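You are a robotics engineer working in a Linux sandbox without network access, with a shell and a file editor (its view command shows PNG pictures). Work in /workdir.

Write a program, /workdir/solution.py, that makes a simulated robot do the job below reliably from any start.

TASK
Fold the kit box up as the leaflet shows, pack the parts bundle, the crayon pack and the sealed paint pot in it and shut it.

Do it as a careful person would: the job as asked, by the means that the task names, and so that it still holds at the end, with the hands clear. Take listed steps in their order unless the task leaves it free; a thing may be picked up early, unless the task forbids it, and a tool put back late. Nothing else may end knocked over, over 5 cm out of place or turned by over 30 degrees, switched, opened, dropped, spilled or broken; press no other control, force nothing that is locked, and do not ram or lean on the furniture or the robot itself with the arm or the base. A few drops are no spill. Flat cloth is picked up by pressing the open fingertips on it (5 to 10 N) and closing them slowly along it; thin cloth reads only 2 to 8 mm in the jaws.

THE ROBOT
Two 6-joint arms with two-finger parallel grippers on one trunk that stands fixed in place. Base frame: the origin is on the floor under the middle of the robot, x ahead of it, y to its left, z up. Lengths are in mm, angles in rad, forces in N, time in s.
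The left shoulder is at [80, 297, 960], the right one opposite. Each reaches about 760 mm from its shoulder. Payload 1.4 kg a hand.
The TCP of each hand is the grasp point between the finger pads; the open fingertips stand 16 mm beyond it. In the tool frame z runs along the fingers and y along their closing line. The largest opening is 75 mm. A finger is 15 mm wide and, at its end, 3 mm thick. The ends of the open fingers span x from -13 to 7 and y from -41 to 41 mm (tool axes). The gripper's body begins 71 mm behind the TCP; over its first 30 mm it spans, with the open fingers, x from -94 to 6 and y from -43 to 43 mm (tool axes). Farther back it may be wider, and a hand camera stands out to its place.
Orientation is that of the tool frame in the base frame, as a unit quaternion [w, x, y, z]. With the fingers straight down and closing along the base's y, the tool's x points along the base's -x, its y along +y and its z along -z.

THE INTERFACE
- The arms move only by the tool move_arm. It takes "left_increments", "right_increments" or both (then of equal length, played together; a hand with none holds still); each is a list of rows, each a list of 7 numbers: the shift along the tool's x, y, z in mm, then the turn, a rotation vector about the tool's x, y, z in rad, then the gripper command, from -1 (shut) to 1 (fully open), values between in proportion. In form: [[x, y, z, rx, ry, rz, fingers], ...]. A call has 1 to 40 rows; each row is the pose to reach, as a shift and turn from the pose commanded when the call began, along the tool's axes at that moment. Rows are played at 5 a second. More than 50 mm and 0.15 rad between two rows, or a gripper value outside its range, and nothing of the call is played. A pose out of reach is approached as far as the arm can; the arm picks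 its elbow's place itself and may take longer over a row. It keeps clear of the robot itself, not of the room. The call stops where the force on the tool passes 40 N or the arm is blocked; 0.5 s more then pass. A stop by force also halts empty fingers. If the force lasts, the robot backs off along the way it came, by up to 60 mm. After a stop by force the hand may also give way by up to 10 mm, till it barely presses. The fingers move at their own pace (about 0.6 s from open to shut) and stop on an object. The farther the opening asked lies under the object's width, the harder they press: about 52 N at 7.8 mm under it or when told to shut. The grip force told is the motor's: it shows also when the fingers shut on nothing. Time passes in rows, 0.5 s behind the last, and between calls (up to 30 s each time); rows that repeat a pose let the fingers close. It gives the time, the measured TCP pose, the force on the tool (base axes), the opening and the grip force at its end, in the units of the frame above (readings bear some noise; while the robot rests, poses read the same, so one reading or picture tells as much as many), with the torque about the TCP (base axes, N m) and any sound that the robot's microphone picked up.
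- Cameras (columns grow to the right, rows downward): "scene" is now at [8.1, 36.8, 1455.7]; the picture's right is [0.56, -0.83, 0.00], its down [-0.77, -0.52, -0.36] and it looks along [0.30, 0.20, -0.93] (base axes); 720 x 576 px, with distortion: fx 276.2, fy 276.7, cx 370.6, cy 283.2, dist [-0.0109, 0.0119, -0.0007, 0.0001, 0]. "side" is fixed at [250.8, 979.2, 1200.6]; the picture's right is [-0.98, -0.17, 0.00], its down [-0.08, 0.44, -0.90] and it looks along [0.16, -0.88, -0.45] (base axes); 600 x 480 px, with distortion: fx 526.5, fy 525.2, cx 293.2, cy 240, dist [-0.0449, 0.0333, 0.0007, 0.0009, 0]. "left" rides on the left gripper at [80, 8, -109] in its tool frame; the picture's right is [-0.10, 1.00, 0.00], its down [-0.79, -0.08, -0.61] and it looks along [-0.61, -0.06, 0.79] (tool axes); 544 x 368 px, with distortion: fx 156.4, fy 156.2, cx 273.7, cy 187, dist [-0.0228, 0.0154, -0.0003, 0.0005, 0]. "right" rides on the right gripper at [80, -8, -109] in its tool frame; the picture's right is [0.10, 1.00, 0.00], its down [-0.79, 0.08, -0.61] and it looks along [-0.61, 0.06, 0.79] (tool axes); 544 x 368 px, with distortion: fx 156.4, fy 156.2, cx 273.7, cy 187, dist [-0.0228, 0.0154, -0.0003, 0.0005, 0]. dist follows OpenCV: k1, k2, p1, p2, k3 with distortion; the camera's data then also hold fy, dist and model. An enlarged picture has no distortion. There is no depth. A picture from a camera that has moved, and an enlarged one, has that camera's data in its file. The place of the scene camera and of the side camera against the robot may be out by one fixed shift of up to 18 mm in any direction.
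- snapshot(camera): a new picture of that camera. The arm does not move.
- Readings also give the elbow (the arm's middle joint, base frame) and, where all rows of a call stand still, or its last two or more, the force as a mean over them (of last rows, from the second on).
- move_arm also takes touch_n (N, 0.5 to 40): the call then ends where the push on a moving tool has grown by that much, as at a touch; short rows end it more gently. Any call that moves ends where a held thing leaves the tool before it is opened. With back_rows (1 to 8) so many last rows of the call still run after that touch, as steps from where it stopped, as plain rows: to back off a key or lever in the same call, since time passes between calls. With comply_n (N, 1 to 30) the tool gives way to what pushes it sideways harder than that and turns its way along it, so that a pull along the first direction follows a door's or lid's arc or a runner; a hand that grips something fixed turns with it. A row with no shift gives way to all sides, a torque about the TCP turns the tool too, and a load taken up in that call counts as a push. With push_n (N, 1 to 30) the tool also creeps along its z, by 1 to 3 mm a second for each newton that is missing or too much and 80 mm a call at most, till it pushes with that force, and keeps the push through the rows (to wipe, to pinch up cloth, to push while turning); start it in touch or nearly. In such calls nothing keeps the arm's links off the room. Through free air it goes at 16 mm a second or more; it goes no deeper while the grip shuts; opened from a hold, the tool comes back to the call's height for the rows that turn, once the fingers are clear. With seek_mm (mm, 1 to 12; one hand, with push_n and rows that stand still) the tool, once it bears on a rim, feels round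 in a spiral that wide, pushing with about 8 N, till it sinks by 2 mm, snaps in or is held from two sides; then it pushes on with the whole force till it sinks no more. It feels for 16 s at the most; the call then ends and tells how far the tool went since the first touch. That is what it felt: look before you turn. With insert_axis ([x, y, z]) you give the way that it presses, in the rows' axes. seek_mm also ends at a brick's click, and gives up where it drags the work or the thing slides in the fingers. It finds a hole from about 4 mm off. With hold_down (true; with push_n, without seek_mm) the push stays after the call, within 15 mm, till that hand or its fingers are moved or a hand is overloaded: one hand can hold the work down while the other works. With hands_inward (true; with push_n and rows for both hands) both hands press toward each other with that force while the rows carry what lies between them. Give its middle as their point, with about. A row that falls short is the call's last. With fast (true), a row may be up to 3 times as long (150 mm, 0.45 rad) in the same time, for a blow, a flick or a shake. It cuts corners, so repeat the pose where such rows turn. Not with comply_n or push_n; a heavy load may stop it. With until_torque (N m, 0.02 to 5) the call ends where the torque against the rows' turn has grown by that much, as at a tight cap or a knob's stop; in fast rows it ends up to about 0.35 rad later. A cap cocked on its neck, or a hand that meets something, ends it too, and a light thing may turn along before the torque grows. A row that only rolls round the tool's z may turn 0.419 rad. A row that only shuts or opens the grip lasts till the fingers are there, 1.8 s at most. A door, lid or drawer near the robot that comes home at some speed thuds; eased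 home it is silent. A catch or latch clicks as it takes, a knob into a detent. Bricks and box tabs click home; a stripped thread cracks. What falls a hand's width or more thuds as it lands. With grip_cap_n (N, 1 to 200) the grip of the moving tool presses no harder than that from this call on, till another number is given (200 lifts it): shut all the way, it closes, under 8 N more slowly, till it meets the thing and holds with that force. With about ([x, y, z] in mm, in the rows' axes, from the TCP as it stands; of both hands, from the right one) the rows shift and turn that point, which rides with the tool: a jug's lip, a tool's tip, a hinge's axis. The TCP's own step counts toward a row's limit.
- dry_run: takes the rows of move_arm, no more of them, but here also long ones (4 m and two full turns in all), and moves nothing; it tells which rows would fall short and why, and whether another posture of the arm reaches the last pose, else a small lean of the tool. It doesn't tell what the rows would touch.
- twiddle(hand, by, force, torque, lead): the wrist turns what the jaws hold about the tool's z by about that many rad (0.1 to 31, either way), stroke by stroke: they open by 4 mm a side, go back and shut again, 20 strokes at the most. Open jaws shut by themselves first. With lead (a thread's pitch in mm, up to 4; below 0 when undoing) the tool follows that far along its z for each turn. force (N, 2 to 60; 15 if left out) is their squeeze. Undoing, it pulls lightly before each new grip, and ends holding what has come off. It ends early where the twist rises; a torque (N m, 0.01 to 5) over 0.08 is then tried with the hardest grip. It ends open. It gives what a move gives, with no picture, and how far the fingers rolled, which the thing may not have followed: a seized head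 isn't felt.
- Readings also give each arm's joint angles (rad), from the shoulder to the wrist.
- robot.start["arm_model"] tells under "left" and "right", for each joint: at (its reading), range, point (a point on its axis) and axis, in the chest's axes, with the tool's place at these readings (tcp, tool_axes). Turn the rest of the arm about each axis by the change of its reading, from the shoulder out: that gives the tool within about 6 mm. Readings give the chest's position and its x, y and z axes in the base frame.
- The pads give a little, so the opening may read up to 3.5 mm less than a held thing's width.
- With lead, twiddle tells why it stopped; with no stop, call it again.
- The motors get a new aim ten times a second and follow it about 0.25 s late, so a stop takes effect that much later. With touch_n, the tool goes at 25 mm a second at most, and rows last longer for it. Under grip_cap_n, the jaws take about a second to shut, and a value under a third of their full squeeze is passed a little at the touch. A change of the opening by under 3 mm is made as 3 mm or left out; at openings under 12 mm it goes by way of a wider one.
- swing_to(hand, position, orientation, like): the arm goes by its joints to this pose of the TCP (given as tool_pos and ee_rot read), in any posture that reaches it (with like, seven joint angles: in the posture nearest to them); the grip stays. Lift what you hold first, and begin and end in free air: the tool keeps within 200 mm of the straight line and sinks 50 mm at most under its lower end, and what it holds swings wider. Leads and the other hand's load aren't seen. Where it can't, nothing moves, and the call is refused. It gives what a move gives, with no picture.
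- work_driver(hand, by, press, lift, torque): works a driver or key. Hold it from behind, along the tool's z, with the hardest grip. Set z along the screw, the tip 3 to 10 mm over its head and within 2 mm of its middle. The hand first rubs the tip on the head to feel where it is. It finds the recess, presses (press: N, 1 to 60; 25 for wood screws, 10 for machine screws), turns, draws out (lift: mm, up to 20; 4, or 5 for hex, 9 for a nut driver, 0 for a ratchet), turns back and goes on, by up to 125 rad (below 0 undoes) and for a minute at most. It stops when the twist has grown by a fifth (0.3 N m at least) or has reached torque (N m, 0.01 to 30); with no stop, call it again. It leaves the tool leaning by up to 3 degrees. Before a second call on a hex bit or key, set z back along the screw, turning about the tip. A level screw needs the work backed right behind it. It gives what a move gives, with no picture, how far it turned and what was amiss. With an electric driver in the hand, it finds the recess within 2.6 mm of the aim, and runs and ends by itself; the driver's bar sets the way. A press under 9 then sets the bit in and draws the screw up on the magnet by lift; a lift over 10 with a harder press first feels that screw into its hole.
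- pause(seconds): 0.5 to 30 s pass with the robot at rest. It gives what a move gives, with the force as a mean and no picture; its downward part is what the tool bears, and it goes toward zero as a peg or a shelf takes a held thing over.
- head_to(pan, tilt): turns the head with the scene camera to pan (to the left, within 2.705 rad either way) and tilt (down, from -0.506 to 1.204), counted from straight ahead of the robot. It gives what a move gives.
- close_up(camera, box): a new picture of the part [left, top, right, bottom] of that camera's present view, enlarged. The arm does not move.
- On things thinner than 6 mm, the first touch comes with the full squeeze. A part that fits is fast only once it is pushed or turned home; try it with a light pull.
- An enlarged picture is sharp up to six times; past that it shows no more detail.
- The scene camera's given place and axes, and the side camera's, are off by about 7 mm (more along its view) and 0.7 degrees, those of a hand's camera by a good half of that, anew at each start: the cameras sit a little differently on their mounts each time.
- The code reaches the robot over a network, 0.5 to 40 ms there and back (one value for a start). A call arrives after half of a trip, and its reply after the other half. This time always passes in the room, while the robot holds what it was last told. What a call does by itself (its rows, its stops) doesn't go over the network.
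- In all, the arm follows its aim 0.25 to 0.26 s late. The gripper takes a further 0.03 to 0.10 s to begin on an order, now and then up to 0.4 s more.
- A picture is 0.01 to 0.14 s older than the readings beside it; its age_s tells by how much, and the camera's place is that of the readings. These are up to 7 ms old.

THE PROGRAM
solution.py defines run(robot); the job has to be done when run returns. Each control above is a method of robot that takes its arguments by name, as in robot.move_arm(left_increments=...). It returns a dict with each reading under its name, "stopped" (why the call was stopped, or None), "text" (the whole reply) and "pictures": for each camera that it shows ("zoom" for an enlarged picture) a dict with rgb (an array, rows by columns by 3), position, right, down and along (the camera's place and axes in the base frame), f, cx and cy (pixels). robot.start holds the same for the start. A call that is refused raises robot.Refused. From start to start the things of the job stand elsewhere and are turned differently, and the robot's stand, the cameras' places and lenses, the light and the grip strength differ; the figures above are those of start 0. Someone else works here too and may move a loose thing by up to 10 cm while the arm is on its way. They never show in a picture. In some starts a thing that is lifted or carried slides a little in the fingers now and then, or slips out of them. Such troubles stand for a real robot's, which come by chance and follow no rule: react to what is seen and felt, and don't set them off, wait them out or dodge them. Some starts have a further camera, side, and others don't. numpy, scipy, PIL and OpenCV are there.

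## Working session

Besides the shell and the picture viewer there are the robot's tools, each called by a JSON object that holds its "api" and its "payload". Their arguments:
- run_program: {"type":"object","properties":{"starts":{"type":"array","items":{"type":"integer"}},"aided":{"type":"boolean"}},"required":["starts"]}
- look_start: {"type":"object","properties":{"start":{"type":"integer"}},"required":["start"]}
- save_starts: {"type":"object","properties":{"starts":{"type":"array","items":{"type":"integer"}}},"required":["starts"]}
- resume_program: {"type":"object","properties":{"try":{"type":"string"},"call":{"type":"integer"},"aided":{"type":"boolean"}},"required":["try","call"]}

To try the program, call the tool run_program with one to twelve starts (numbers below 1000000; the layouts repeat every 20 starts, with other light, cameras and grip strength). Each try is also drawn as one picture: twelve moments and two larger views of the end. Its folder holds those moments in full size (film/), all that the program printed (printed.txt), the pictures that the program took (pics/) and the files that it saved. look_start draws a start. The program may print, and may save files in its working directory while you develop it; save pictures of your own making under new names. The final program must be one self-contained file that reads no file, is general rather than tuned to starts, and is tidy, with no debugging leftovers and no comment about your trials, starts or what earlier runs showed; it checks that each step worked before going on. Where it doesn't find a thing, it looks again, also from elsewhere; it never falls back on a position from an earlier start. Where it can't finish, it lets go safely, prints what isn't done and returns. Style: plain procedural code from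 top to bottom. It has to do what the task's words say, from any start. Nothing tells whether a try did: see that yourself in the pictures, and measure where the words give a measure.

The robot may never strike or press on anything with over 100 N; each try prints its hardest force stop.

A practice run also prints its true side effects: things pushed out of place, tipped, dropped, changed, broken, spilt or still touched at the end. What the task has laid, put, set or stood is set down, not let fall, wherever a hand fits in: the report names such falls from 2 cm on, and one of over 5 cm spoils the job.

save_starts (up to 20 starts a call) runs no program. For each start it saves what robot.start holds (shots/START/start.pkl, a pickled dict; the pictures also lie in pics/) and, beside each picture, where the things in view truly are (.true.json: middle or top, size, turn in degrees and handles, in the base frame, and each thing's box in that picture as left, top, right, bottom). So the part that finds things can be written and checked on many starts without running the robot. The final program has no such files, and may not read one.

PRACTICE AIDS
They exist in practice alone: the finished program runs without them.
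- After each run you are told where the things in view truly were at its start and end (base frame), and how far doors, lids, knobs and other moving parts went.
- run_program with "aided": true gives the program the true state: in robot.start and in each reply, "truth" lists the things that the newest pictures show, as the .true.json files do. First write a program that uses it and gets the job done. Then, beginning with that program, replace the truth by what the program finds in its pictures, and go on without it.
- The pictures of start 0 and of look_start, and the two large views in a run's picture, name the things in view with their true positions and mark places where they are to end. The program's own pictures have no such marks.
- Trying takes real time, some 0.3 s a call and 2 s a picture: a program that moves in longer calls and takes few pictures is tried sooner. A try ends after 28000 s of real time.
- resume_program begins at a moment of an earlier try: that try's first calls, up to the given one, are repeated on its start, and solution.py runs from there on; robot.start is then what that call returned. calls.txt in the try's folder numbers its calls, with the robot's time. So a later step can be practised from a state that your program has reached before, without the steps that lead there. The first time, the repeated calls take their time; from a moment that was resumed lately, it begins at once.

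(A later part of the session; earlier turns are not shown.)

```bash
cd /workdir && cat job.py
```

```text
from dev import *

# Places (x, y, heading) to which the box may be carried.
PLACES = np.stack(np.meshgrid(np.arange(320, 490, 10), np.arange(0, 270, 10), np.arange(20, 56, 4)), axis=-1).reshape(-1, 3)
NOSE = (6, 3.3, 16)


def best(hand, options):
    """The first of these options that leaves the arm enough room, else the one that leaves most."""
    return list(options)[np.minimum(margins(hand, options, place()[None])[:, 0], 0.15).argmax()]


def best_place(stages, grips, lid_up=False):
    """Where the box leaves most room for these stages and keeps clear of all else, and the grip that takes it there.
    None where it is better left."""
    places = np.vstack([place(), PLACES])
    RB, tB = frames(places)
    spots = lambda points: tB[:, None] + np.array(points) @ RB.swapaxes(1, 2)
    room = np.min([margins(*stage, places).max(axis=0) for stage in stages], axis=0)
    if lid_up:
        room = np.minimum(room, (spots([(-119, 240, 0)])[:, 0, 0] - SHELF[0]) / 100)
    outline = np.concatenate([(points + np.roll(points, 1, axis=0) * k) / (1 + k) for points in corners(S["angle"]) for k in (0, 1)])
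    clear = (lookup("clear", spots(outline)) + 0.6 * outline[:, 2]).min(axis=1) - 4
    borne = lookup("table", spots([(u, v, 0) for u in (-94, 94) for v in (-81, 118)])).min(axis=1) + 25
    held = margins(*grips, places)
    held = np.minimum(held, held[:, :1])
    score = np.min([room, held.max(axis=0) + 0.08, clear / 100, borne / 100, np.full(len(room), 0.25)], axis=0)
    k = (score - np.linalg.norm((places - places[0]) * [1, 1, 3], axis=1) / 4000).argmax()
    print("  place", places[0].round(), "%.2f ->" % room[0], places[k].round(), (100 * np.array([room[k], held.max(axis=0)[k], clear[k] / 100, borne[k] / 100])).round())  #dev
    if room[0] < 0.1 and score[k] > room[0] + 0.04:
        return places[k], grips[1][list(grips[1])[held[:, k].argmax()]][0]


def carry(hand, target):
    """Slide the box, which this hand holds, to another place."""
    leg = aimed(hand, pace=14, wait=2)
    S["box"] = tuple(part[0] for part in frames(target[None]))
    follow(hand, leg)
    settle(hand, 2); say(hand, "carried")


def pinch(hand, leg, thick=CARD):
    """From before it, take the card between the fingertips."""
    follow(hand, backed(leg, 6, opening=44, pace=15), dict(leg, opening=26, pace=5), dict(leg, opening=0, wait=3), grip_cap_n=200); say(hand, "pinch")
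    if not thick - 2 < width(hand) < thick + 3:
        raise Stuck("the fingers did not get hold of the card")


def let_go(hand, opening=34, back=45):
    leg = aimed(hand, opening=opening)
    follow(hand, dict(leg, wait=2), backed(leg, back)); say(hand, "off")
    S["holds"] = S["holds"] and hand == "left"


def take_wall(hand, leg, thick=CARD, back=42):
    travel(hand, backed(leg, back, opening=44), 62)
    look(hand)
    pinch(hand, leg, thick)


def facing(lean, aside):
    """The right hand's axes at the front wall: closing across it, leaning out by `lean` and to the left by `aside`."""
    return rot(np.radians(lean) * X) @ axes(180, aside, 180)


def at_front(*poses):
    """The right hand's options for these poses (u, v, z, lean) at the front wall."""
    return "right", {aside: [step(p, facing(lean, aside), 0, (6, 0, 16)) for *p, lean in poses] for aside in range(10, 41, 6)}


def front_grips():
    return at_front((-10, -79, 22, 0), (-10, -79, 62, 0))


def hold_front():
    """The right hand holds the box by its front wall."""
    if not S["holds"]:
        take_wall("right", front_grips()[1][best(*front_grips())][0], 8.4)
        S["holds"] = True


def arrange(*stages):
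    """Where these stages would leave the arms too little room, carry the box by a wall to a better place."""
    lid_up = S["angle"].get("back wall", 0) > 20
    sides = [(u, lean) for u, which in zip((-94, 94), HANDS) for lean in (0, 15, 30) if S["angle"].get(which + " side", 0) > 60]
    grips = front_grips() if lid_up else ("left", {(u, lean): [step([u, 0, z], axes(90, lean, 90)) for z in (20, 60)] for u, lean in sides})
    found = sides and best_place(stages, grips, lid_up)
    if found and lid_up:
        hold_front()
        carry("right", found[0])
    elif found:
        take_wall("left", found[1])
        carry("left", found[0])
        let_go("left")


def inner_tip(side, width):
    return (0, side * (width / 2 + 1.6), 16)


def outer_pad(side, width):
    return (0, -side * width / 2, 16)


def raised(leg, by, **more):
    return dict(leg, p=leg["p"] + by * Z, push=np.zeros(3), **more)


def pin(leg):
    """Set one of the left fingertips down on the card, then press."""
    follow("left", raised(leg, 5, pace=12))
    settle("left")
    follow("left", raised(leg, -2, pace=3), dict(leg, pace=4)); say("left", "pin", leg["point"])


def side_hinge(which):
    """The middle of a side's hinge, and the heading from there into the box."""
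    return (np.array([-94, 0, CARD]), 0) if which == "left" else (np.array([94, 0, CARD]), 180)


def side_stage(which):
    hinge, inward = side_hinge(which)
    return "left", {side: [step(hinge + inside * heading(inward) + z * Z, axes(inward + 90 * side, lean, inward), None, point)
                           for inside, z, lean, point in ((-44, 0, -6, outer_pad(side, 44)), (-20, 55, 0, TIP),
                                                          (0, 0, 36, inner_tip(side, 36)), (44, 0, 35, inner_tip(side, 30)))]
                    for side in (1, -1)}


def crease(hinge, inward, side):
    """With one fingertip on the card beside a side's hinge, the other lifts the edge beyond it."""
    R = lambda lean: axes(inward + 90 * side, lean, inward)
    tip = lambda w=None: inner_tip(side, width("left") if w is None else w)
    spot, span, down = hinge + 5 * heading(inward), SIDE + 1.8, (0, 0, -23)
    pin(step(spot, R(-3.3), span + 7, tip(span + 7), down))
    follow("left", *[step(spot, None, span + k, tip(span + max(k, 0)), down, wait=2 * (k == -9)) for k in (3.7, 0.4, -3, -9)],
           grip_cap_n=18)
    for lean in (24, 36):
        move("left", spot, R(lean), span - 9, tip(), down, pace=12); say("left", f"crease {lean}", tip())
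    follow("left", step(spot, None, None, tip(), pace=10), step(spot + 16 * Z, None, None, tip(), pace=8)); say("left", "up", tip())


def scoop(hinge, inward, side):
    """Take a slightly raised side by its rim, and fold it over."""
    n, foot = heading(inward), hinge * [1, 1, 0]
    R = lambda lean: axes(inward + 90 * side, lean, inward)
    under = lambda out, z, w, **more: step(foot - (SIDE + out) * n + z * Z, R(-6), w, outer_pad(side, w), **more)
    rim = lambda angle, lean, **more: step(foot + 1.35 * Z + (SIDE - 12) * (np.sin(np.radians(angle)) * Z - np.cos(np.radians(angle)) * n),
                                           R(lean), 0, **more)
    follow("left", under(3, 22, 44, pace=20), under(3, 6, 44, pace=10))
    settle("left")
    follow("left", under(1, 0, 44, pace=3, wait=1))
    follow("left", under(-4, 1, 26, pace=4, wait=2), under(-9, 7, 14, pace=4, wait=2), grip_cap_n=200)
    follow("left", step(foot - 10 * n + (SIDE - 19) * Z, R(-4), 0, pace=7), rim(85, -4, pace=7, wait=1)); say("left", "scooped")
    follow("left", rim(105, 15, pace=20), rim(118, 28, pace=20, wait=4)); say("left", "over")
    follow("left", rim(105, 15), rim(80, -10))
    let_go("left", 44, 34)


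def overbend(hinge, inward, side, most=148):
    """One fingertip holds the card down while the other lays a standing side far over, so that it springs back to upright."""
    gap, legs = SIDE + 5.5, []
    for angle in (45, 65, 80, 95, 110, 122, 134, (134 + most) / 2, most):
        lean = np.interp(angle, [60, 80, 95, 110, 125, 145, 168], [0, 12, 24, 31, 35, 34, 21])
        closing, along, face = (heading(d)[:2] for d in (180 - lean, 180 - angle, 270 - angle))
        corner = CARD / 2 * face - [gap, CARD / 2 + 3.3 * np.sin(np.radians(lean))]
        w = (corner + SIDE * along) @ closing if angle - 90 <= lean else corner @ face / (closing @ face)
        legs.append(step(hinge + (gap + 1.6) * heading(inward), axes(inward + 90 * side, lean, inward), w, inner_tip(side, w),
                         (0, 0, -np.interp(angle, [90, 135], [19, 27])), pace=15))
    follow("left", raised(legs[0], 45, pace=25))
    pin(legs[0])
    follow("left", *legs[1:], grip_cap_n=200); say("left", "bent", legs[-1]["point"])
    follow("left", dict(legs[-1], wait=25), *[dict(legs[k], pace=25) for k in (6, 4, 2, 1)], raised(legs[1], 0), raised(legs[1], 55)); say("left", "eased")


def fold_side(which, later):
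    arrange(side_stage(which), *later)
    name, (hinge, inward), side = which + " side", side_hinge(which), best(*side_stage(which))
    travel("left", step(hinge + 55 * Z, axes(inward + 90 * side), 46, inner_tip(side, 46)))
    if look("left", name, guesses=(55, 85)) < 35:
        crease(hinge, inward, side)
        scoop(hinge, inward, side)
        S["angle"][name] = 60
        if look("left", name, guesses=(15,)) < 35:
            raise Stuck(f"the {name} did not come up")
    overbend(hinge, inward, side)
    S["angle"][name] = 85
    if look("left", name, guesses=(55,)) < 70:
        raise Stuck(f"the {name} does not stand")


EAR_PATHS = {  # From the wall's corner, inward and outward: the pinned tip, the lean, and the other tip's way and tilt.
    "front": ((55, 12), 5, ((-21, 12, 0), (-14, 20, 0), (-7, 28, 0), (1, 33, 0), (9, 35, 0), (15, 35, 0), (21, 33, 0), (26, 29, 0),
                            (28, 24, 0), (28, 18, 0), (26, 12, 0), (21, 2, 0), (18, -5, 0))),
    "back": ((55, -3), 7, ((-16, 22, 20), (-7, 30, 26), (2, 35, 30), (10, 36, 30), (17, 34, 30), (24, 30, 30), (29, 23, 30),
                           (31, 14, 27), (29, 4, 20), (26, -6, 10), (22, -15, 3), (18, -22, 0), (15.5, -25, 0)))}


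def ear_legs(which, end):
    flip = np.array([1 if which == "left" else -1, 1 if end == "back" else -1])
    pivot, lean, path = EAR_PATHS[end]
    spot, legs = np.array([*(flip * (np.array([-94, 78.1]) + pivot)), CARD]), []
    for x, y, tilt in path:
        d = flip * np.subtract(pivot, (x, y))
        way, w = np.degrees(np.arctan2(d[1], d[0])), np.hypot(*d) / np.cos(np.radians(lean)) - 1.6
        legs.append(step(spot, axes(way + 90 * flip[0], lean, way) @ rot(-np.radians(tilt) * Y), w,
                         np.add(inner_tip(flip[0], w), [min(tilt, 6), 0, 0]), (0, 0, -16), pace=15))
    return legs


def ear_stage(which, end):
    legs = ear_legs(which, end)
    return "left", {0: legs[::3] + [raised(legs[0], 50), raised(legs[7], 50)]}


def fold_ear(which, end, later):
    """One fingertip holds the card down while the other goes round the ear's hinge."""
    arrange(ear_stage(which, end), *later)
    name, legs = f"{which} {end} ear", ear_legs(which, end)
    travel("left", raised(legs[0], 50))
    look("left", which + " side")
    pin(legs[0])
    follow("left", *legs[1:], grip_cap_n=200); say("left", "swept", legs[-1]["point"])
    follow("left", dict(legs[-1], wait=25), *[dict(leg, pace=25) for leg in legs[11:6:-1]], raised(legs[7], 0), raised(legs[7], 50)); say("left", "off")
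    S["angle"][name] = 72 if end == "front" else 92
    if look("left", name, which + " side", guesses=(25,)) < (55 if end == "front" else 80):
        raise Stuck(f"the {name} does not stay in")


def tipped(tilt, push=(0, 0, 0), pace=25.0, out=18):
    """The left hand's leg that tips the box, held by its right side, about the lid's hinge."""
    R, pivot, lean = rot(-np.radians(tilt) * X), np.array([0, 121.0, 0]), rot(np.radians(out) * Y)
    return step(pivot + R @ ([94, 54, 1] + lean @ (10 * Z) - pivot), R @ lean @ axes(90, 22, 90), 0, push=push, pace=pace)


def front_stages():
    return (("left", {0: [backed(tipped(0), 58), tipped(0), tipped(32), tipped(0, out=0)]}),
            at_front((-25, -150, 190, 10), (-25, -126, 110, 10), (-25, -94, 55, 5), (-25, -75, 10, 0)))


def guide(hand, legs, lag=0, within=3.5, tries=2, shift=lambda: 0):
    """Follow the legs against a load: the aim is led on by what the hand has fallen short. Gives that lead."""
    for leg in legs:
        for _ in range(tries):
            follow(hand, dict(leg, p=leg["p"] + shift() + lag))
            miss = leg["p"] + shift() - where(hand, leg["point"])
            lag = np.clip(lag + 0.8 * miss, -30, 30); say(hand, f"guide {miss.round()}", leg["point"])
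            if np.linalg.norm(miss) < within:
                break
    return lag


def raise_front(aside):
    """The left hand tips the box and lowers it again past the right hand's fingers."""
    beside = lambda v, z, lean, **more: step([-25, v, z], facing(lean, aside), 0, NOSE, **more)
    follow("left", *[tipped(t) for t in (8, 16, 24, 32)]); say("left", "tipped")
    travel("right", beside(-150, 190, 10), 190)
    follow("right", beside(-140, 108, 10), beside(-126, 108, 10)); say("right", "beside", NOSE)
    pic((0, -40, 60), 150)
    path = np.array([(32, -126, 108, 10), (24, -120, 104, 10), (16, -115, 92, 10), (8, -106, 76, 8), (0, -94, 55, 5)])
    for rows in np.linspace(path[:-1], path[1:], 4, axis=1)[:, 1:]:
        legs = {"left": [tipped(t, (0, -2, 0), pace=99) for t in rows[:, 0]],
                "right": [beside(*row, push=(0, 2, 2), pace=99) for row in rows[:, 1:]]}
        send({hand: motor_rows(hand, path_goals(hand, legs[hand])) for hand in HANDS}); say("right", "lower", NOSE)
    follow("left", tipped(0, (0, -2, -8)))
    follow("left", tipped(0, (0, -4, -12), out=-1)); say("left", "upright")
    pic((0, -40, 40), 130)


def roll_over(aside):
    """The right hand's inner finger rolls the wall's top over and down, the other follows outside the wall."""
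    leg = lambda v, z, w, push, **more: step([-25, v, z], facing(0, aside), w, (6, w / 2 + 3.3, 16), push, pace=7, **more)
    arc = lambda a, force: leg(-82.5 + 30 * np.sin(np.radians(a)), 39 + 30 * np.cos(np.radians(a)), 40,
                               force * np.array([0, np.cos(np.radians(a + 15)), -np.sin(np.radians(a + 15))]))
    lag = guide("right", [arc(0, 3), arc(20, 6.5), arc(36, 7.5)])
    lag = guide("right", [leg(-65, 53, 40, (0, 4, -11)), leg(-65, 45, 40, (0, 3, -15)), leg(-65, 39, 40, (0, 2, -18), wait=3)], lag, tries=3)
    pic((0, -80, 30), 110)
    lag = guide("right", [leg(-56, 38, 38, (0, 1, -9))], lag * [1, 1, 0])
    guide("right", [leg(-55, 28, 34, (0, -1, -8)), leg(-57, 18, 27, (0, 0, -7))], lag * [1, 0, 1])
    pic((0, -80, 30), 110)


def click_home(aside):
    """Squeeze the double wall, then press on its top till the tabs click into their slots."""
    leg = lambda z, w, force=0, v=0, **more: step([-25, v - 79, z], facing(0, aside), w, (6, 0, 16), (0, 0, -force), **more)
    for v in (1, -1.5, 3.5):
        follow("right", *[leg(9, w, 6, pace=4, wait=1) for w in (22, 18, 14, 10)], leg(9, 0, 6, wait=3), grip_cap_n=200); say("right", "squeezed", (6, 0, 16))
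        if not 6 < width("right") < 11:
            raise Stuck("the front wall did not roll over")
        follow("left", tipped(0, (0, 0, -6), out=0))
        follow("right", leg(9, 0, 0, wait=2))
        shift_box(np.eye(3), (where("right", (6, 0, 16)) - [0, -79, 0]) * Y); say("right", "wall", (6, 0, 16))
        if not S["clicks"]:
            follow("right", leg(9, 24, wait=2), leg(52, 24))
            anchor("right")
            follow("right", leg(50, 0, 0, v, wait=2))
            settle("right")
            follow("right", leg(38, 0, 0, v, pace=3)); say("right", "on top", (6, 0, 16))
            for force in (9, 16, 23, 29):
                if not S["clicks"] and where("right", (6, 0, 16))[2] > 30:
                    follow("right", leg(39, 0, force, v, pace=5, wait=2)); say("right", f"press {force}", (6, 0, 16))
            follow("right", raised(aimed("right"), 0, pace=8), leg(55, 0), leg(55, 34, wait=2))
        if S["clicks"]:
            return
        follow("right", leg(9, 30, pace=8))
    raise Stuck("the front wall's tabs did not click")


def fold_front():
    arrange(*front_stages())
    aside = best(*front_stages()[1])
    take_wall("left", tipped(0), back=58)
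    raise_front(aside)
    keep("raised")
    roll_over(aside)
    keep("rolled")
    click_home(aside)
    let_go("right", 34, 15)
    park("right")
    let_go("left", 40, 58)
    S["angle"].update({"front wall": 90, "wall top": 82, "inner wall": 98, "left front ear": 90, "right front ear": 90,
                       "left side": 88, "right side": 88})


def by_wall(grip, tilt, push=0, turn=None, **more):
    """The left hand's leg that tips the tray, held by its right side, about the back wall's hinge."""
    (v, lean), (R, t) = grip, tray_pose(tilt)
    return step(R @ [94, v, 14] + t, axes(90, lean + (tilt if turn is None else turn), 90), 0, push=(0, 0, -push), **more)


def back_stage():
    return "left", {grip: [backed(by_wall(grip, 0), 42)] + [by_wall(grip, tilt) for tilt in (0, 45, 70, 93)]
                    for grip in ((-20, -10), (0, -10), (20, 0), (-20, -20), (0, -20), (20, -15), (40, -5), (40, -20))}


def raise_back():
    """The tray is stood on its back wall, which creases that hinge, and set down where the lid has room to rise."""
    arrange(back_stage())
    grip = best(*back_stage())
    take_wall("left", by_wall(grip, 0))
    follow("left", *[by_wall(grip, tilt, push, pace=18) for tilt, push in ((15, 3), (30, 4), (45, 5), (60, 7), (78, 9), (93, 9))]); say("left", "tipped")
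    follow("left", by_wall(grip, 93, 9, wait=25), by_wall(grip, 70, 3), by_wall(grip, 46)); say("left", "back")
    S["angle"].update({"back wall": 42, "lid": 8})
    down = [by_wall(grip, tilt, 2, turn=28 - grip[1], pace=12) for tilt in (34, 20, 8, 0)]
    found = best_place([*push_stages(CREASING), wing_stage("right", LID_CREASED)], ("left", {0: [by_wall(grip, 46), down[-1], backed(down[-1], 45)]}), True)
    if found:
        carry("left", found[0])
    follow("left", *down, grip_cap_n=6); say("left", "down")
    let_go("left", 40)
    if survey("back wall", "lid", guesses=(5,)) < 22:
        raise Stuck("the back wall does not stay up")


def survey(*free, guesses=()):
    """The left hand looks at the box and its raised lid."""
    travel("left", step([-30, 50, 225], axes(180, 10, 180), 50), 225)
    return look("left", *free, guesses=guesses)


def opened():
    """The angle at which back wall and lid together stand."""
    return S["angle"]["back wall"] + S["angle"]["lid"]


def on_lid(total, radius):
    """A point of the lid's outside, when back wall and lid together stand at that angle."""
    wall = min(total - 10, 90)
    R, t = panel_pose("lid", {"back wall": wall, "lid": total - wall})
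    return R @ [0, 118.5 + radius, 0] + t


# How far out the lid's top edge is, and the fingertip's way from upright on: the angle, its distance from the hinge, the lean.
CREASING = (183, ((112, 140, 0), (124, 105, 8), (136, 90, 16), (147, 90, 22)))
SHUTTING = (154.6, ((112, 110, 0), (120, 80, 8), (128, 60, 15), (140, 58, 20), (150, 58, 24), (158, 58, 26)))
LID_CREASED = {"back wall": 47, "lid": 26}


def push_legs(way):
    """The left hand pushes the lid over: by its top edge till it is past upright, then by a fingertip on its face."""
    (top, path), R = way, lambda lean: axes(180, lean, 90)
    legs = [step(on_lid(total, top), R(-8), 75, (0, -43.4, -4), pace=14) for total in np.linspace(opened(), 102, 5)]
    return ([dict(legs[0], p=legs[0]["p"] + 28 * Y)] + legs
            + [step(on_lid(total, radius), R(lean), 75, (0, -40.8, 16), (0, -1, -1), pace=10) for total, radius, lean in path])


def push_stages(way):
    return ("left", {0: push_legs(way)[::2]}), at_front((0, -100, 45, 25), (0, -87, 22, 25), (0, -62, 46, 9))


def push_lid(way):
    """With the right hand's shut fingers before the front wall, so that the box can't slide, push the lid over."""
    arrange(*push_stages(way))
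    if S["holds"]:
        let_go("right")
    R = facing(25, best(*push_stages(way)[1]))
    travel("right", step([0, -100, 45], R, 0, NOSE), 62)
    follow("right", step([0, -92, 22], R, 0, NOSE, pace=10), step([0, -84, 22], R, 0, NOSE, pace=5)); say("right", "stop", NOSE)
    legs = push_legs(way)
    travel("left", legs[0], way[0] + 50); say("left", "behind", legs[0]["point"])
    follow("left", *legs[1:]); say("left", f"pushed {legs[-1]['p']}", legs[-1]["point"])
    pic((0, 0, 70), 130)
    return legs


def crease_lid():
    legs = push_lid(CREASING)
    follow("left", dict(legs[-1], wait=20), *[dict(leg, pace=22) for leg in legs[-2:1:-1]]); say("left", "back")
    S["angle"].update(LID_CREASED)
    survey("lid", "back wall", guesses=(8, 45))
    if opened() < 55:
        raise Stuck("the lid does not stay up")


def on_panel(name, grip, angles, **more):
    """The leg that brings the fingertips to a grip (place and axes on the flat blank), with the hinges at these angles."""
    R, t = panel_pose(name, {**S["angle"], **angles})
    return step(R @ grip[0] + t, R @ grip[1], 0, **more)


def wing_leg(which, slant, angle, lid=()):
    out = 1 if which == "right" else -1
    grip = [out * 114, 246, CARD / 2], rot(-out * np.radians(slant) * Z) @ np.column_stack([-out * X, -out * Z, -Y])
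    return on_panel(which + " wing", grip, {which + " wing": angle, **dict(lid)})


def wing_stage(which, lid=()):
    return "left", {slant: [wing_leg(which, slant, angle, lid) for angle in (0, 55, 110, 166)]
                    + [backed(wing_leg(which, slant, angle, lid), 45) for angle in (0, 94)] for slant in (12, 6, 18, 0)}


def fold_wing(which):
    """The wing is pinched from the lid's top and rolled far over, so that it springs back to square."""
    name = which + " wing"
    hold_front()
    arrange(wing_stage(which))
    slant = best(*wing_stage(which))
    start = max(0, S["angle"].get(name, 0))
    travel("left", backed(wing_leg(which, slant, start), 45, opening=50), 225)
    look("left", "lid", "back wall")
    pinch("left", wing_leg(which, slant, start))
    pic((0, 100, 110), 130)
    follow("left", *[wing_leg(which, slant, angle) for angle in np.linspace(start, 166, 9)]); say("left", "rolled")
    follow("left", dict(wing_leg(which, slant, 166), wait=25), *[wing_leg(which, slant, angle) for angle in (145, 128, 110, 94)])
    let_go("left", 22, 50)
    S["angle"][name] = 89


def flap_legs(slant, u):
    """The flap is folded while the lid is laid back, for the hand can't lean far enough forward."""
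    grip = [u, 286, CARD / 2], rot(np.radians(slant) * Z) @ np.column_stack([-X, -Z, -Y])
    return [on_panel("flap", grip, {"flap": angle, "back wall": S["angle"]["back wall"] - part * (opened() - 30)})
            for angle, part in ((0, 0), (30, 0.3), (60, 0.6), (90, 0.9), (115, 1), (90, 0.9), (66, 0.6), (62, 0.35))]


def flap_stage():
    return "left", {way: legs[:5] + [backed(legs[0], 42), backed(legs[-1], 42)]
                    for way in ((0, 0), (15, 20), (30, 40), (45, 45)) for legs in [flap_legs(*way)]}


def fold_flap():
    hold_front()
    arrange(flap_stage())
    way = best(*flap_stage())
    travel("left", backed(flap_legs(*way)[0], 42, opening=50), 225)
    look("left", "lid", "back wall")
    legs = flap_legs(*way)
    pinch("left", legs[0])
    follow("left", *legs[1:4], dict(legs[4], wait=10)); say("left", f"most {way}")
    pic((0, 100, 110), 130)
    follow("left", *legs[5:])
    let_go("left", 30, 42)
    S["angle"].update({"flap": 60, "back wall": S["angle"]["back wall"] - 0.35 * (opened() - 30)})
    if survey("flap", "lid", "back wall", "left wing", "right wing", guesses=(10,)) < 35:
        raise Stuck("the flap does not stay folded")


def over_hinge(total, push, **more):
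    """The left hand's leg that has one fingertip on the lid and the other behind the back wall."""
    spot, lean = on_lid(total, 58), np.interp(total, [158, 180], [28, 24])
    w = (84 - spot[1]) / np.cos(np.radians(lean)) - 3.3
    return step(spot, axes(180, lean, 90), w, (0, -w / 2 - 3.3, 16), push, **more)


def shut():
    """The left hand brings the lid down, and a finger of the right hand tucks the flap in behind the front wall."""
    survey("lid", "back wall")
    push_lid(SHUTTING)
    keep("ajar")
    aside = best(*push_stages(SHUTTING)[1])
    front, rear = lambda: where("left", (0, -width("left") / 2 - 3.3, 16)), lambda: where("left", (0, width("left") / 2, 16))
    shift = lambda: (rear() - [0, 82.85, 0]) * Y
    leg = lambda v, z, push=0, lean=9: step([0, v, z], facing(lean, aside), 0, NOSE, (0, push, 0), pace=6)
    lower = guide("left", [over_hinge(158, (0, -1, -2), pace=5)], 0, 4, 3)
    follow("right", dict(leg(-104, 30, 0, 20), pace=25), leg(-104, 60))
    lag = guide("right", [leg(-86, 58, 1), leg(-74, 50, 3)], 0, 3, 1, shift)
    for v in (-64, -60, -56):
        lag = guide("right", [leg(v, 47, 6)], lag, 3.5, 2, shift)
        pic((0, -30, 50), 110)
        guide("left", [over_hinge(176, (0, -4, -11), pace=3, wait=3)], lower, 3, 2)
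        pic((0, -30, 50), 110)
        if front()[2] < 46:
            break
        guide("left", [over_hinge(160, (0, -1, -2), pace=3)], lower, 4, 2)
    follow("right", dict(leg(-100, 50), pace=25))
    guide("left", [over_hinge(182, (0, -2, -14), pace=3, wait=10)], lower, 3, 2)
    follow("left", dict(over_hinge(181, (0, 0, -4)), opening=75, point=np.array([0, -40.8, 16]), wait=2))
    move("left", where("left") + [0, 60, 90], pace=15); say("left", "off")
    park("right")
    S["angle"].update({"back wall": 88, "lid": 93, "flap": 85})
    survey("lid", "back wall", guesses=(45, 65))
    if opened() < 168:
        raise Stuck("the lid does not stay shut")


def back_off():
    """Both hands let go of what they touch and draw back."""
    for hand in HANDS:
        anchor(hand)
        leg = aimed(hand)
        if leg["p"][2] < 230 and not (S["holds"] and hand == "right"):
            swing(hand, S["goal"][hand], S["goal"][hand], opening=max(width(hand), 30))
            swing(hand, eased(hand, backed(leg, 45), backed(leg, 45)["p"][2]))


def attempt(job, *details, tries=3):
    """Do one step, and try again where its check fails."""
    S["firmness"] = 1.0
    for again in range(tries)[::-1]:
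        try:
            return job(*details)
        except (Stuck, S["robot"].Refused) as trouble:
            print("FAIL", job.__name__, details[:2] if job != fold_side else details[0], str(trouble)[:90]); keep(f"fail{S['robot'].n}")  #dev
            if not again or S.get("once"):
                raise
            S["firmness"] *= 0.88 if "force" in str(trouble) else 1
            back_off()


def fold_tray():
    first = max(HANDS, key=lambda which: min(margins(*side_stage(which), place()[None]).max(), 0.1))
    later = [ear_stage("left", "front"), ear_stage("right", "front"), *front_stages()]
    attempt(fold_side, first, later)
    attempt(fold_side, HANDS[first == "left"], later)
    keep("sides")
    attempt(fold_ear, "left", "front", later[1:])
    attempt(fold_ear, "right", "front", later[2:])
    keep("ears")
    attempt(fold_front, tries=1)
    keep("front")


def fold_back():
    attempt(fold_ear, "left", "back", [ear_stage("right", "back"), back_stage()])
    attempt(fold_ear, "right", "back", [back_stage()])
    keep("backears")
    attempt(raise_back)
    keep("up")


def fold_lid():
    attempt(crease_lid)
    keep("creased")
    attempt(fold_wing, "right")
    attempt(fold_wing, "left")
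    keep("wings")
    attempt(fold_flap)
    keep("flap")
```

```bash
cd /workdir && cat see.py
```

```text
from core import *
told = lambda *a: S.get('told', lambda *a: None)(*a)  #dev

# The kit box in its own frame (u across, v toward the lid), measured flat: each panel's parent, a point
# of its hinge, the heading in which it lies from that hinge, and its outline.
CARD, SIDE = 2.7, 37.2


def mirrored(outline):
    return [(-u, v) for u, v in outline[::-1]]


def both(outline):
    return outline + mirrored(outline)


PANELS = {
    "base": (None, (0, 0), 0, both([(94.3, -81.5), (94.3, 81.5)])),
    "front wall": ("base", (0, -81.5), -90, both([(95.4, -118.7), (95.4, -87), (94.3, -81.5)])),
    "wall top": ("front wall", (0, -118.7), -90, both([(91, -125.4), (91.4, -118.7)])),
    "inner wall": ("wall top", (0, -125.4), -90,
                   both([(34.3, -160), (36, -162.8), (67.9, -162.8), (69.3, -160), (88.5, -160), (91, -125.4)])),
    "back wall": ("base", (0, 81.5), 90, both([(94.3, 81.5), (94.3, 118.5)])),
    "lid": ("back wall", (0, 118.5), 90, both([(90.3, 118.5), (90.3, 271.8)])),
    "flap": ("lid", (0, 271.8), 90, both([(84.8, 271.8), (73.4, 301.4)])),
}
for name, parent, (u, v), lies, outline in (
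        ("side", "base", (94, 0), 0, [(94, -79), (131.2, -79), (131.2, 79), (94, 79)]),
        ("front ear", "side", (113, -78.1), -90, [(97.4, -78.1), (97.4, -125.2), (119, -125.2), (129.4, -105.4), (129.4, -78.1)]),
        ("back ear", "side", (113, 78.1), 90, [(129.4, 78.1), (129.4, 103.1), (119, 123), (97.7, 123), (97.7, 78.1)]),
        ("wing", "lid", (89.4, 195), 0,
         [(89.4, 125.3), (99, 128.9), (109.5, 140.3), (118.9, 157.5), (118.9, 254.5), (89.4, 266.1)])):
    PANELS["right " + name] = (parent.replace("side", "right side"), (u, v), lies, outline)
    PANELS["left " + name] = (parent.replace("side", "left side"), (-u, v), 180 - lies, mirrored(outline))

CELL = 4

# The table's tint, and the tints of all that lies on it against the table's.
BLUE = (-0.145, -0.14, 4.9)
TINTS = {"table": (0, 0), "board": (-0.03, 0.26), "white": (0.165, 0.2), "card": (0.315, 0.44),
         "yellow": (0.22, 0.9), "orange": (0.75, 0.65)}


def tray_pose(tilt, rise=0):
    """Rotation and shift of the tray, tipped back by `tilt`, with the back wall rising by `rise` from the lid (degrees)."""
    R, wall = rot(-np.radians(tilt) * X), rot(-np.radians(rise) * X)
    return R, [0, 118.5, CARD / 2] - 37 * wall @ Y - R @ [0, 81.5, CARD / 2]


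def panel_pose(name, angles):
    """Rotation and shift that take a panel from the flat blank to where these hinge angles (degrees) put it."""
    parent, (u, v), lies, _ = PANELS[name]
    if parent is None:
        return tray_pose(angles.get("tilt", 0), max(0, angles.get("tilt", 0) - max(0, angles.get("back wall", 0))))
    R0, t0 = panel_pose(parent, angles)
    R, hinge = rot(np.radians(angles.get(name, 0)) * heading(lies - 90)), np.array([u, v, CARD / 2])
    return R0 @ R, t0 + R0 @ (hinge - R @ hinge)


def project(cam, points):
    d = np.asarray(points, float) - cam["position"]
    depth = np.maximum(d @ cam["along"], 1.0)
    x, y = d @ cam["right"] / depth, d @ cam["down"] / depth
    k1, k2, p1, p2, k3 = cam.get("dist", np.zeros(5))
    r2 = np.minimum(x * x + y * y, 6.0)
    k = 1 + r2 * (k1 + r2 * (k2 + r2 * k3))
    x, y = x * k + 2 * p1 * x * y + p2 * (r2 + 2 * x * x), y * k + 2 * p2 * x * y + p1 * (r2 + 2 * y * y)
    return np.stack([cam["cx"] + cam["f"] * x, cam["cy"] + cam.get("fy", cam["f"]) * y], axis=-1)


def carried(cam, R, t):
    """The camera's data after the rigid motion x -> R x + t."""
    return dict(cam, position=R @ cam["position"] + t, **{k: R @ cam[k] for k in ("right", "down", "along")})


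def hand_picture(hand, box=None):
    """A picture of the hand's camera, with the camera's data in the tool's frame."""
    robot = S["robot"]
    cam = robot.close_up(camera=hand, box=box)["pictures"]["zoom"] if box else robot.snapshot(camera=hand)["pictures"][hand]
    p, R = chain(hand, read_joints(hand))[:2]
    cam = carried(cam, R.T, -R.T @ p)
    return dict(cam, position=S["eye"].get(hand, cam["position"]))


def in_box_frame(hand, cam):
    p, R = to_box(*chain(hand, true_joints(hand))[:2])
    return carried(cam, R, p)


def find_eye(hand):
    """Place the hand's camera against the fingers, from the open fingertips seen over the card."""
    cam = hand_picture(hand, [194, 122, 354, 230])
    half = S["reply"][hand + "_width"] / 2 + 0.85
    tips, seen = np.array([[5, -half, 16], [5, half, 16]]), []
    along, across = np.meshgrid(np.arange(-18, 16, 0.125), np.arange(-16, 16, 0.125), indexing="ij")
    for tip in tips:
        at = project(cam, tip)
        up = unit(at - project(cam, tip + [0, np.sign(tip[1]) * 1.5, -15])) * cam["f"] / 145
        side = np.array([-up[1], up[0]])
        grid = at + along[..., None] * up + across[..., None] * side
        patch = map_coordinates(cam["rgb"][..., 0].astype(np.float32), [grid[..., 1], grid[..., 0]], order=1)
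        patch = cv2.GaussianBlur(patch, (0, 0), 1.5)
        dark = (patch < np.percentile(patch, [3, 70]).mean()).astype(np.uint8)
        count, labels = cv2.connectedComponents(cv2.morphologyEx(dark, cv2.MORPH_OPEN, np.ones((9, 9))))
        finger = labels == 1 + np.argmax(np.bincount(labels[:16].ravel(), minlength=count + 1)[1:])
        top = np.nonzero(finger.any(axis=1))[0].max(initial=12)
        middle = np.nonzero(finger[top - 10:top - 4])[1].mean()
        seen.append(at + along[top, 0] * up + (middle * 0.125 - 16) * side)
    fit = least_squares(lambda d: (project(cam, tips - d) - seen).ravel(), np.zeros(3))
    if np.abs(fit.fun).max() * 145 / cam["f"] < 1.2 and np.abs(fit.x).max() < 16:
        S["eye"][hand] = cam["position"] + fit.x


def silhouette(cam, angles):
    """Points on the box's outline as this camera sees it: their panels, flat places and edge directions."""
    mask = np.zeros(cam["rgb"].shape[:2], np.uint8)
    names, places, ways = [], [], []
    for name, (_, _, _, outline) in PANELS.items():
        R, t = panel_pose(name, angles)
        face = CARD if (R.T @ (cam["position"] - t))[2] > 0 else 0.0
        corners = np.array([(u, v, face) for u, v in outline])
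        ring = []
        for a, b in zip(corners, np.roll(corners, -1, axis=0)):
            length = np.linalg.norm(b - a)
            ring += list(np.linspace(a, b, int(length / 20) + 2))
            for s in np.linspace(3, length - 3, int(length / 6)) if length > 12 else []:
                names.append(name), places.append(a + (b - a) * s / length), ways.append((b - a) / length)
        cv2.fillPoly(mask, [np.clip(project(cam, np.array(ring) @ R.T + t), -4000, 4000).round().astype(np.int32)], 1)
    names, places, ways = np.array(names), np.array(places), np.array(ways)
    points = folded(names, places, angles)
    at = project(cam, points)
    way = project(cam, folded(names, places + ways, angles)) - at
    normal = way[:, ::-1] * [1, -1] / np.maximum(np.linalg.norm(way, axis=1, keepdims=True), 1e-6)
    reach = 2 + 3 * cam["f"] / np.linalg.norm(points - cam["position"], axis=1, keepdims=True)
    ahead, behind = (map_coordinates(mask, (at + s * reach * normal).T[::-1], order=0, cval=1) for s in (1, -1))
    keep = (ahead != behind) & ((points - cam["position"]) @ cam["along"] > 30)
    return names[keep], places[keep], (ways * np.where(ahead, -1, 1)[:, None])[keep]


def folded(names, places, angles):
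    points = np.empty_like(places)
    for name in set(names):
        R, t = panel_pose(name, angles)
        points[names == name] = places[names == name] @ R.T + t
    return points


def fit_box(cam, angles, free=(), tilt=0.004, reaches=(24, 12, 6, 3, 2)):
    """Fit the box's outline to the edges of the card in a picture.

    Gives the box's turn and shift, its hinge angles, and how many outline points lie on an edge."""
    picture = cv2.GaussianBlur(cam["rgb"].astype(np.float32), (0, 0), 0.7)
    brown = picture[..., 0] - picture[..., 2]
    x = np.zeros(6 + len(free))
    spread = np.array([40, 40, 150 * tilt, tilt, tilt, 0.2] + [0.3] * len(free))

    def state(x):
        R = rot(x[3:6])
        return carried(cam, R.T, -R.T @ x[:3]), {**angles, **{n: angles.get(n, 0) + np.degrees(a) for n, a in zip(free, x[6:])}}

    def pixels(x, places):
        view, now = state(x)
        return project(view, folded(names, places, now))

    for reach in reaches:
        view, now = state(x)
        names, places, ways = silhouette(view, now)
        if len(names) < 8:
            return rot(x[3:6]), x[:3], now, 0
        at = pixels(x, places)
        way = pixels(x, places + ways) - at
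        normal = way[:, ::-1] * [1, -1] / np.linalg.norm(way, axis=1, keepdims=True)
        scale = cam["f"] / ((folded(names, places, now) - view["position"]) @ view["along"])
        half = max(3, int(reach * np.median(scale)))
        steps = np.arange(-half - 2, half + 2.1, 0.5)
        profile = map_coordinates(brown, (at[:, None] + normal[:, None] * steps[:, None]).T[::-1], order=1, cval=np.nan).T
        drop, steps = np.nan_to_num(profile[:, :-4] - profile[:, 4:]), steps[2:-2]
        best = np.clip(np.argmax(drop * (1 - 0.3 * np.abs(steps) / half), axis=1), 1, len(steps) - 2)
        before, peak, after = (drop[np.arange(len(best)), best + k] for k in (-1, 0, 1))
        fine = np.clip(0.25 * (before - after) / np.minimum(before - 2 * peak + after, -1e-6), -0.5, 0.5)
        edge = at + normal * (steps[best] + fine)[:, None]
        for _ in range(4):
            at = pixels(x, places)
            miss = ((edge - at) * normal).sum(axis=1)
            slope = np.array([((pixels(x + d, places) - at) * normal).sum(axis=1) * 1e4 for d in np.eye(len(x)) * 1e-4]).T
            weight = (peak > 22) / (1 + (miss / (scale * max(0.6, reach / 3))) ** 2) ** 2 / max(1.0, reach / 3) ** 2
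            stiff = np.diag(spread ** -2.0)
            x = x + np.linalg.solve(slope.T @ (slope * weight[:, None]) + stiff, slope.T @ (weight * miss) - stiff @ x)
    good = (peak > 22) & (np.abs(miss) < np.maximum(scale, 0.8))
    return rot(x[3:6]), x[:3], state(x)[1], int(good.sum())


def top_view(cam, centre, half, height, cell):
    """The picture as seen from straight above on the plane at that height: rows along u, columns along v."""
    u, v = np.meshgrid(*[c + np.arange(-half, half, cell) for c in centre[:2]], indexing="ij")
    at = project(cam, np.stack([u, v, np.full(u.shape, height)], axis=-1)).astype(np.float32)
    return cv2.remap(cam["rgb"], at[..., 0], at[..., 1], cv2.INTER_LINEAR)


def tints(rgb):
    """Red over green, green over blue, and brightness, as logarithms."""
    r, g, b = np.log(cv2.GaussianBlur(rgb.astype(np.float32), (0, 0), 0.8) + 8).transpose(2, 0, 1)
    return np.stack([r - g, g - b, g], axis=-1)


def colours(cam, centre, half, height=0.0, cell=1):
    """Which cells of the top view have each of the colours, judged against the table's blue."""
    whole = tints(cam["rgb"]).reshape(-1, 3)
    blue = whole[(whole[:, 0] + whole[:, 1] < -0.2) & (whole[:, 1] < -0.02)]
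    tint = tints(top_view(cam, centre, half, height, cell)) - (np.median(blue, axis=0) if len(blue) > 500 else BLUE)
    nearest = np.linalg.norm(tint[..., None, :2] - list(TINTS.values()), axis=-1).argmin(axis=-1)
    return {name: (nearest == k) & (tint[..., 2] > (0.1 if name == "white" else -1.0)) for k, name in enumerate(TINTS)}


def corners(angles):
    """Each panel's corners, with the box folded to these angles."""
    return [np.pad(outline, ((0, 0), (0, 1))) @ R.T + t for name, (_, _, _, outline) in PANELS.items()
            for R, t in [panel_pose(name, angles)]]


def search_box(cam, angles, within, turns):
    """The turn and shift with which the box's outline best parts card from table, and how well it does."""
    half = 360
    seen = colours(cam, np.zeros(3), half + within, cell=CELL)
    image = np.float32(seen["card"]) - (seen["table"] | seen["board"])
    eye, band, found = cam["position"], np.ones((7, 7)), []
    for turn in np.radians(turns):
        mask = np.zeros((2 * half // CELL,) * 2, np.float32)
        for points in corners(angles):
            points = points @ rot(turn * Z).T
            flat = eye[:2] + (points - eye)[:, :2] * eye[2] / np.maximum(eye[2] - points[:, 2:], 0.3 * eye[2])
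            cv2.fillPoly(mask, [((flat[:, ::-1] + half) / CELL).round().astype(np.int32)], 1)
        match = cv2.matchTemplate(image, 2 * mask - cv2.erode(mask, band) - cv2.dilate(mask, band), cv2.TM_CCORR)
        found.append((match.max(), turn, *(np.array(np.unravel_index(match.argmax(), match.shape)) * CELL - within)))
    score, turn, u, v = max(found)
    return rot(turn * Z), np.array([u, v, 0.0]), score


def find_box(cam, angles, free=(), tilt=0.004):
    """Fit the box where it is believed to be, and also where its colour is, in case it has been moved."""
    fit = fit_box(cam, angles, free, tilt)
    R0, t0, _ = search_box(cam, angles, 120, range(-36, 37, 6))
    if np.linalg.norm(t0 - fit[1]) + 150 * np.linalg.norm(rotvec(R0.T @ fit[0])) > 18:
        R, t, found, count = fit_box(carried(cam, R0.T, -R0.T @ t0), angles, free, tilt)
        if count > 1.15 * fit[3] + 5:
            return R0 @ R, t0 + R0 @ t, found, count
    return fit


def shift_box(R, t):
    RB, tB = S["box"]
    S["box"] = (RB @ rot(Z * rotvec(R)[2]), tB + RB @ (t * [1, 1, 0]))


def look(hand, *free, guesses=()):
    """Bring the box's place and these hinges' angles up to date from the hand's camera. Gives the first one's angle,
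    for which the fit also starts from the guesses."""
    picture = hand_picture(hand)
    R, t, angles, count = find_box(in_box_frame(hand, picture), S["angle"], free)
    fits = [(R, t, angles, count)]
    for guess in guesses:
        R1, t1, angles, count = fit_box(carried(in_box_frame(hand, picture), R.T, -R.T @ t), {**S["angle"], free[0]: guess}, free)
        fits.append((R @ R1, t + R @ t1, angles, count - 3))
    R, t, angles, count = max(fits, key=lambda fit: fit[3])
    told(hand, picture, free, guesses, fits)  #dev
    if count < 25:
        raise Stuck("the box is not to be seen")
    shift_box(R, t)
    S["angle"] = angles
    return angles[free[0]] if free else None


def scene_picture(box=None):
    """A picture of the head's camera, with the camera's data in the box's frame."""
    robot = S["robot"]
    cam = robot.close_up(camera="scene", box=box)["pictures"]["zoom"] if box else robot.snapshot(camera="scene")["pictures"]["scene"]
    return in_scene_frame(cam)


def in_scene_frame(cam):
    RB, tB = S["box"]
    return carried(carried(cam, *S["head error"]), RB.T, -RB.T @ tB)


def spot_box():
    """With both arms parked, the head's camera finds the box anywhere before the robot. Gives the picture."""
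    for hand in HANDS:
        park(hand)
    for pan in (0.15, 0.7, -0.4):
        S["reply"] = S["robot"].head_to(pan=pan, tilt=1.05)
        raw = S["robot"].snapshot(camera="scene")["pictures"]["scene"]
        S["box"] = (np.eye(3), np.array([400, 120, TABLE]))
        shift_box(*search_box(in_scene_frame(raw), S["angle"], 320, range(0, 360, 5))[:2])
        R, t, _, count = fit_box(in_scene_frame(raw), S["angle"])
        shift_box(R, t)
        if count >= 40:
            return raw
    raise Stuck("the box is not to be seen")


def map_table(raw):
    """Maps of the table: the distance to the leaflet and the board of goods, and the distance inside its edge."""
    seen = colours(carried(carried(raw, *S["head error"]), np.eye(3), -TABLE * Z), np.array([500, 0]), 700, cell=CELL)
    blank = np.zeros(seen["table"].shape, np.uint8)
    for points in corners({}):
        cv2.fillPoly(blank, [cells(S["box"][1] + points @ S["box"][0].T)[:, ::-1].round().astype(np.int32)], 1)
    blank[:int(cells(np.array([215, 0]))[0])] = 1
    blank = cv2.dilate(blank, np.ones((3, 3))) > 0
    things = np.uint8((seen["white"] | seen["board"] | seen["yellow"]) & ~blank)
    things = cv2.morphologyEx(cv2.morphologyEx(things, cv2.MORPH_OPEN, np.ones((3, 3))), cv2.MORPH_CLOSE, np.ones((9, 9)))
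    table = cv2.morphologyEx(things | seen["table"] | blank, cv2.MORPH_CLOSE, np.ones((5, 5)))
    depth = lambda mask: CELL * (cv2.distanceTransform(mask, cv2.DIST_L2, 5) - cv2.distanceTransform(1 - mask, cv2.DIST_L2, 5))
    S.update(clear=-depth(things), table=depth(table))


def cells(points):
    return (points[..., :2] - [-200, -700]) / CELL


def lookup(name, points):
    """A map's values at these points of the base frame."""
    return map_coordinates(S[name], np.moveaxis(cells(points), -1, 0), order=1, mode="nearest")


def fit_arms(looks, box):
    """The joints' offsets and the box's place that explain where the cameras saw the tools."""
    def misses(x):
        RB, rows = rot(Z * x[3]) @ box[0], []
        for hand, q, p, R in looks:
            p1, R1 = chain(hand, q + x[4:].reshape(2, 6)[HANDS.index(hand)])[:2]
            rows += [p1 - box[1] - x[:3] - RB @ p, 150 * rotvec(R1 @ (RB @ R).T)]
        return np.concatenate(rows + [x[:4] / [12, 12, 3, 0.03], x[4:] / np.tile([0.025, 0.03, 0.03, 0.04, 0.04, 0.06], 2)])

    fit = least_squares(misses, np.zeros(16), loss="soft_l1", f_scale=2.0)
    S["box"] = (rot(Z * fit.x[3]) @ box[0], box[1] + fit.x[:3])
    for hand, offset in zip(HANDS, fit.x[4:].reshape(2, 6)):
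        S["goal"][hand] = S["goal"][hand] + offset - S["offset"][hand]
        S["offset"][hand] = offset
    return np.abs(fit.fun[:-16]).max()


def calibrate():
    """Both hands look at the flat blank from several postures, which tells how arms and cameras differ from their readings."""
    S["head error"] = (np.eye(3), np.zeros(3))
    spot_box()
    box, looks, miss = S["box"], [], 0
    views = {"right": (((0, 0, 45), 0, 0, 0), ((-40, 40, 50), -50, 10, 60), ((0, -40, 45), 50, 10, -60)),
             "left": (((0, 0, 45), 0, 0, 0), ((-30, -30, 45), 60, 22, 150), ((40, -30, 45), -60, 22, -90),
                      ((10, 20, 50), -10, 25, 0))}
    for hand in ("right", "left"):
        for p, turn, lean, way in views[hand]:
            back, far = toward_shoulder(hand, p)
            leg = step(p, rot(np.radians(lean) * heading(back + way + 90)) @ axes(back + turn, np.clip((far - 420) / 4, 0, 35), back), 75)
            if hand not in S["eye"] or not any(seen[0] == hand for seen in looks):
                travel(hand, leg)
            elif margins(hand, {0: [leg]}, place()[None]).min() > 0:
                follow(hand, dict(leg, wait=1))
            if hand not in S["eye"]:
                find_eye(hand)
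            R, t, _, count = find_box(in_box_frame(hand, hand_picture(hand)), {}, tilt=0.05)
            if count >= 50 and hand in S["eye"]:
                tcp, tool = to_box(*chain(hand, true_joints(hand))[:2])
                looks.append((hand, read_joints(hand), R.T @ (tcp - t), R.T @ tool))
                miss = fit_arms(looks, box)
            else:
                shift_box(R, t)
            print("  cal", hand[0], count, t, "%.1f" % miss, S["eye"].get(hand))  #dev
        park(hand)
    true = S["box"]
    raw = spot_box()
    if len(looks) < 5 or miss > 8 or np.linalg.norm(S["box"][1] - box[1]) + 150 * np.linalg.norm(rotvec(box[0].T @ S["box"][0])) > 10:
        raise Stuck("the looks at the blank don't agree")
    R = true[0] @ S["box"][0].T
    S["head error"], S["box"] = (R, true[1] - R @ S["box"][1]), true
    map_table(raw)


def place():
    """The box's x, y and heading (degrees)."""
    return np.array([*S["box"][1][:2], np.degrees(rotvec(S["box"][0])[2])])


def frames(places):
    return rot(np.radians(places[:, 2:]) * Z), np.column_stack([places[:, :2], np.full(len(places), S["box"][1][2])])


def margins(hand, options, places):
    """For each option's legs and each place of the box: the least room to the joints' limits, the robot's shelf and the
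    things on the table (rad, or 100 mm)."""
    (RB, tB), rooms = frames(places), []
    for legs in options.values():
        R = RB[:, None] @ [leg["R"] for leg in legs]
        tips = tB[:, None] + [leg["p"] for leg in legs] @ RB.swapaxes(1, 2)
        p = tips - np.einsum("nmij,mj->nmi", R, [leg["point"] for leg in legs])
        balls = p[:, :, None] + HAND_BALLS[:, :3] @ R.swapaxes(2, 3)
        gap = (np.hypot(*np.maximum(balls[..., ::2] - SHELF, 0).T).T - HAND_BALLS[:, 3]).min(axis=2)
        if "clear" in S:
            gap = np.minimum(gap, lookup("clear", tips) + 0.6 * (tips[..., 2] - TABLE) - 8)
        rooms.append(np.minimum(solve(hand, p, R)[1], gap / 100).min(axis=1))
    return np.array(rooms)
```

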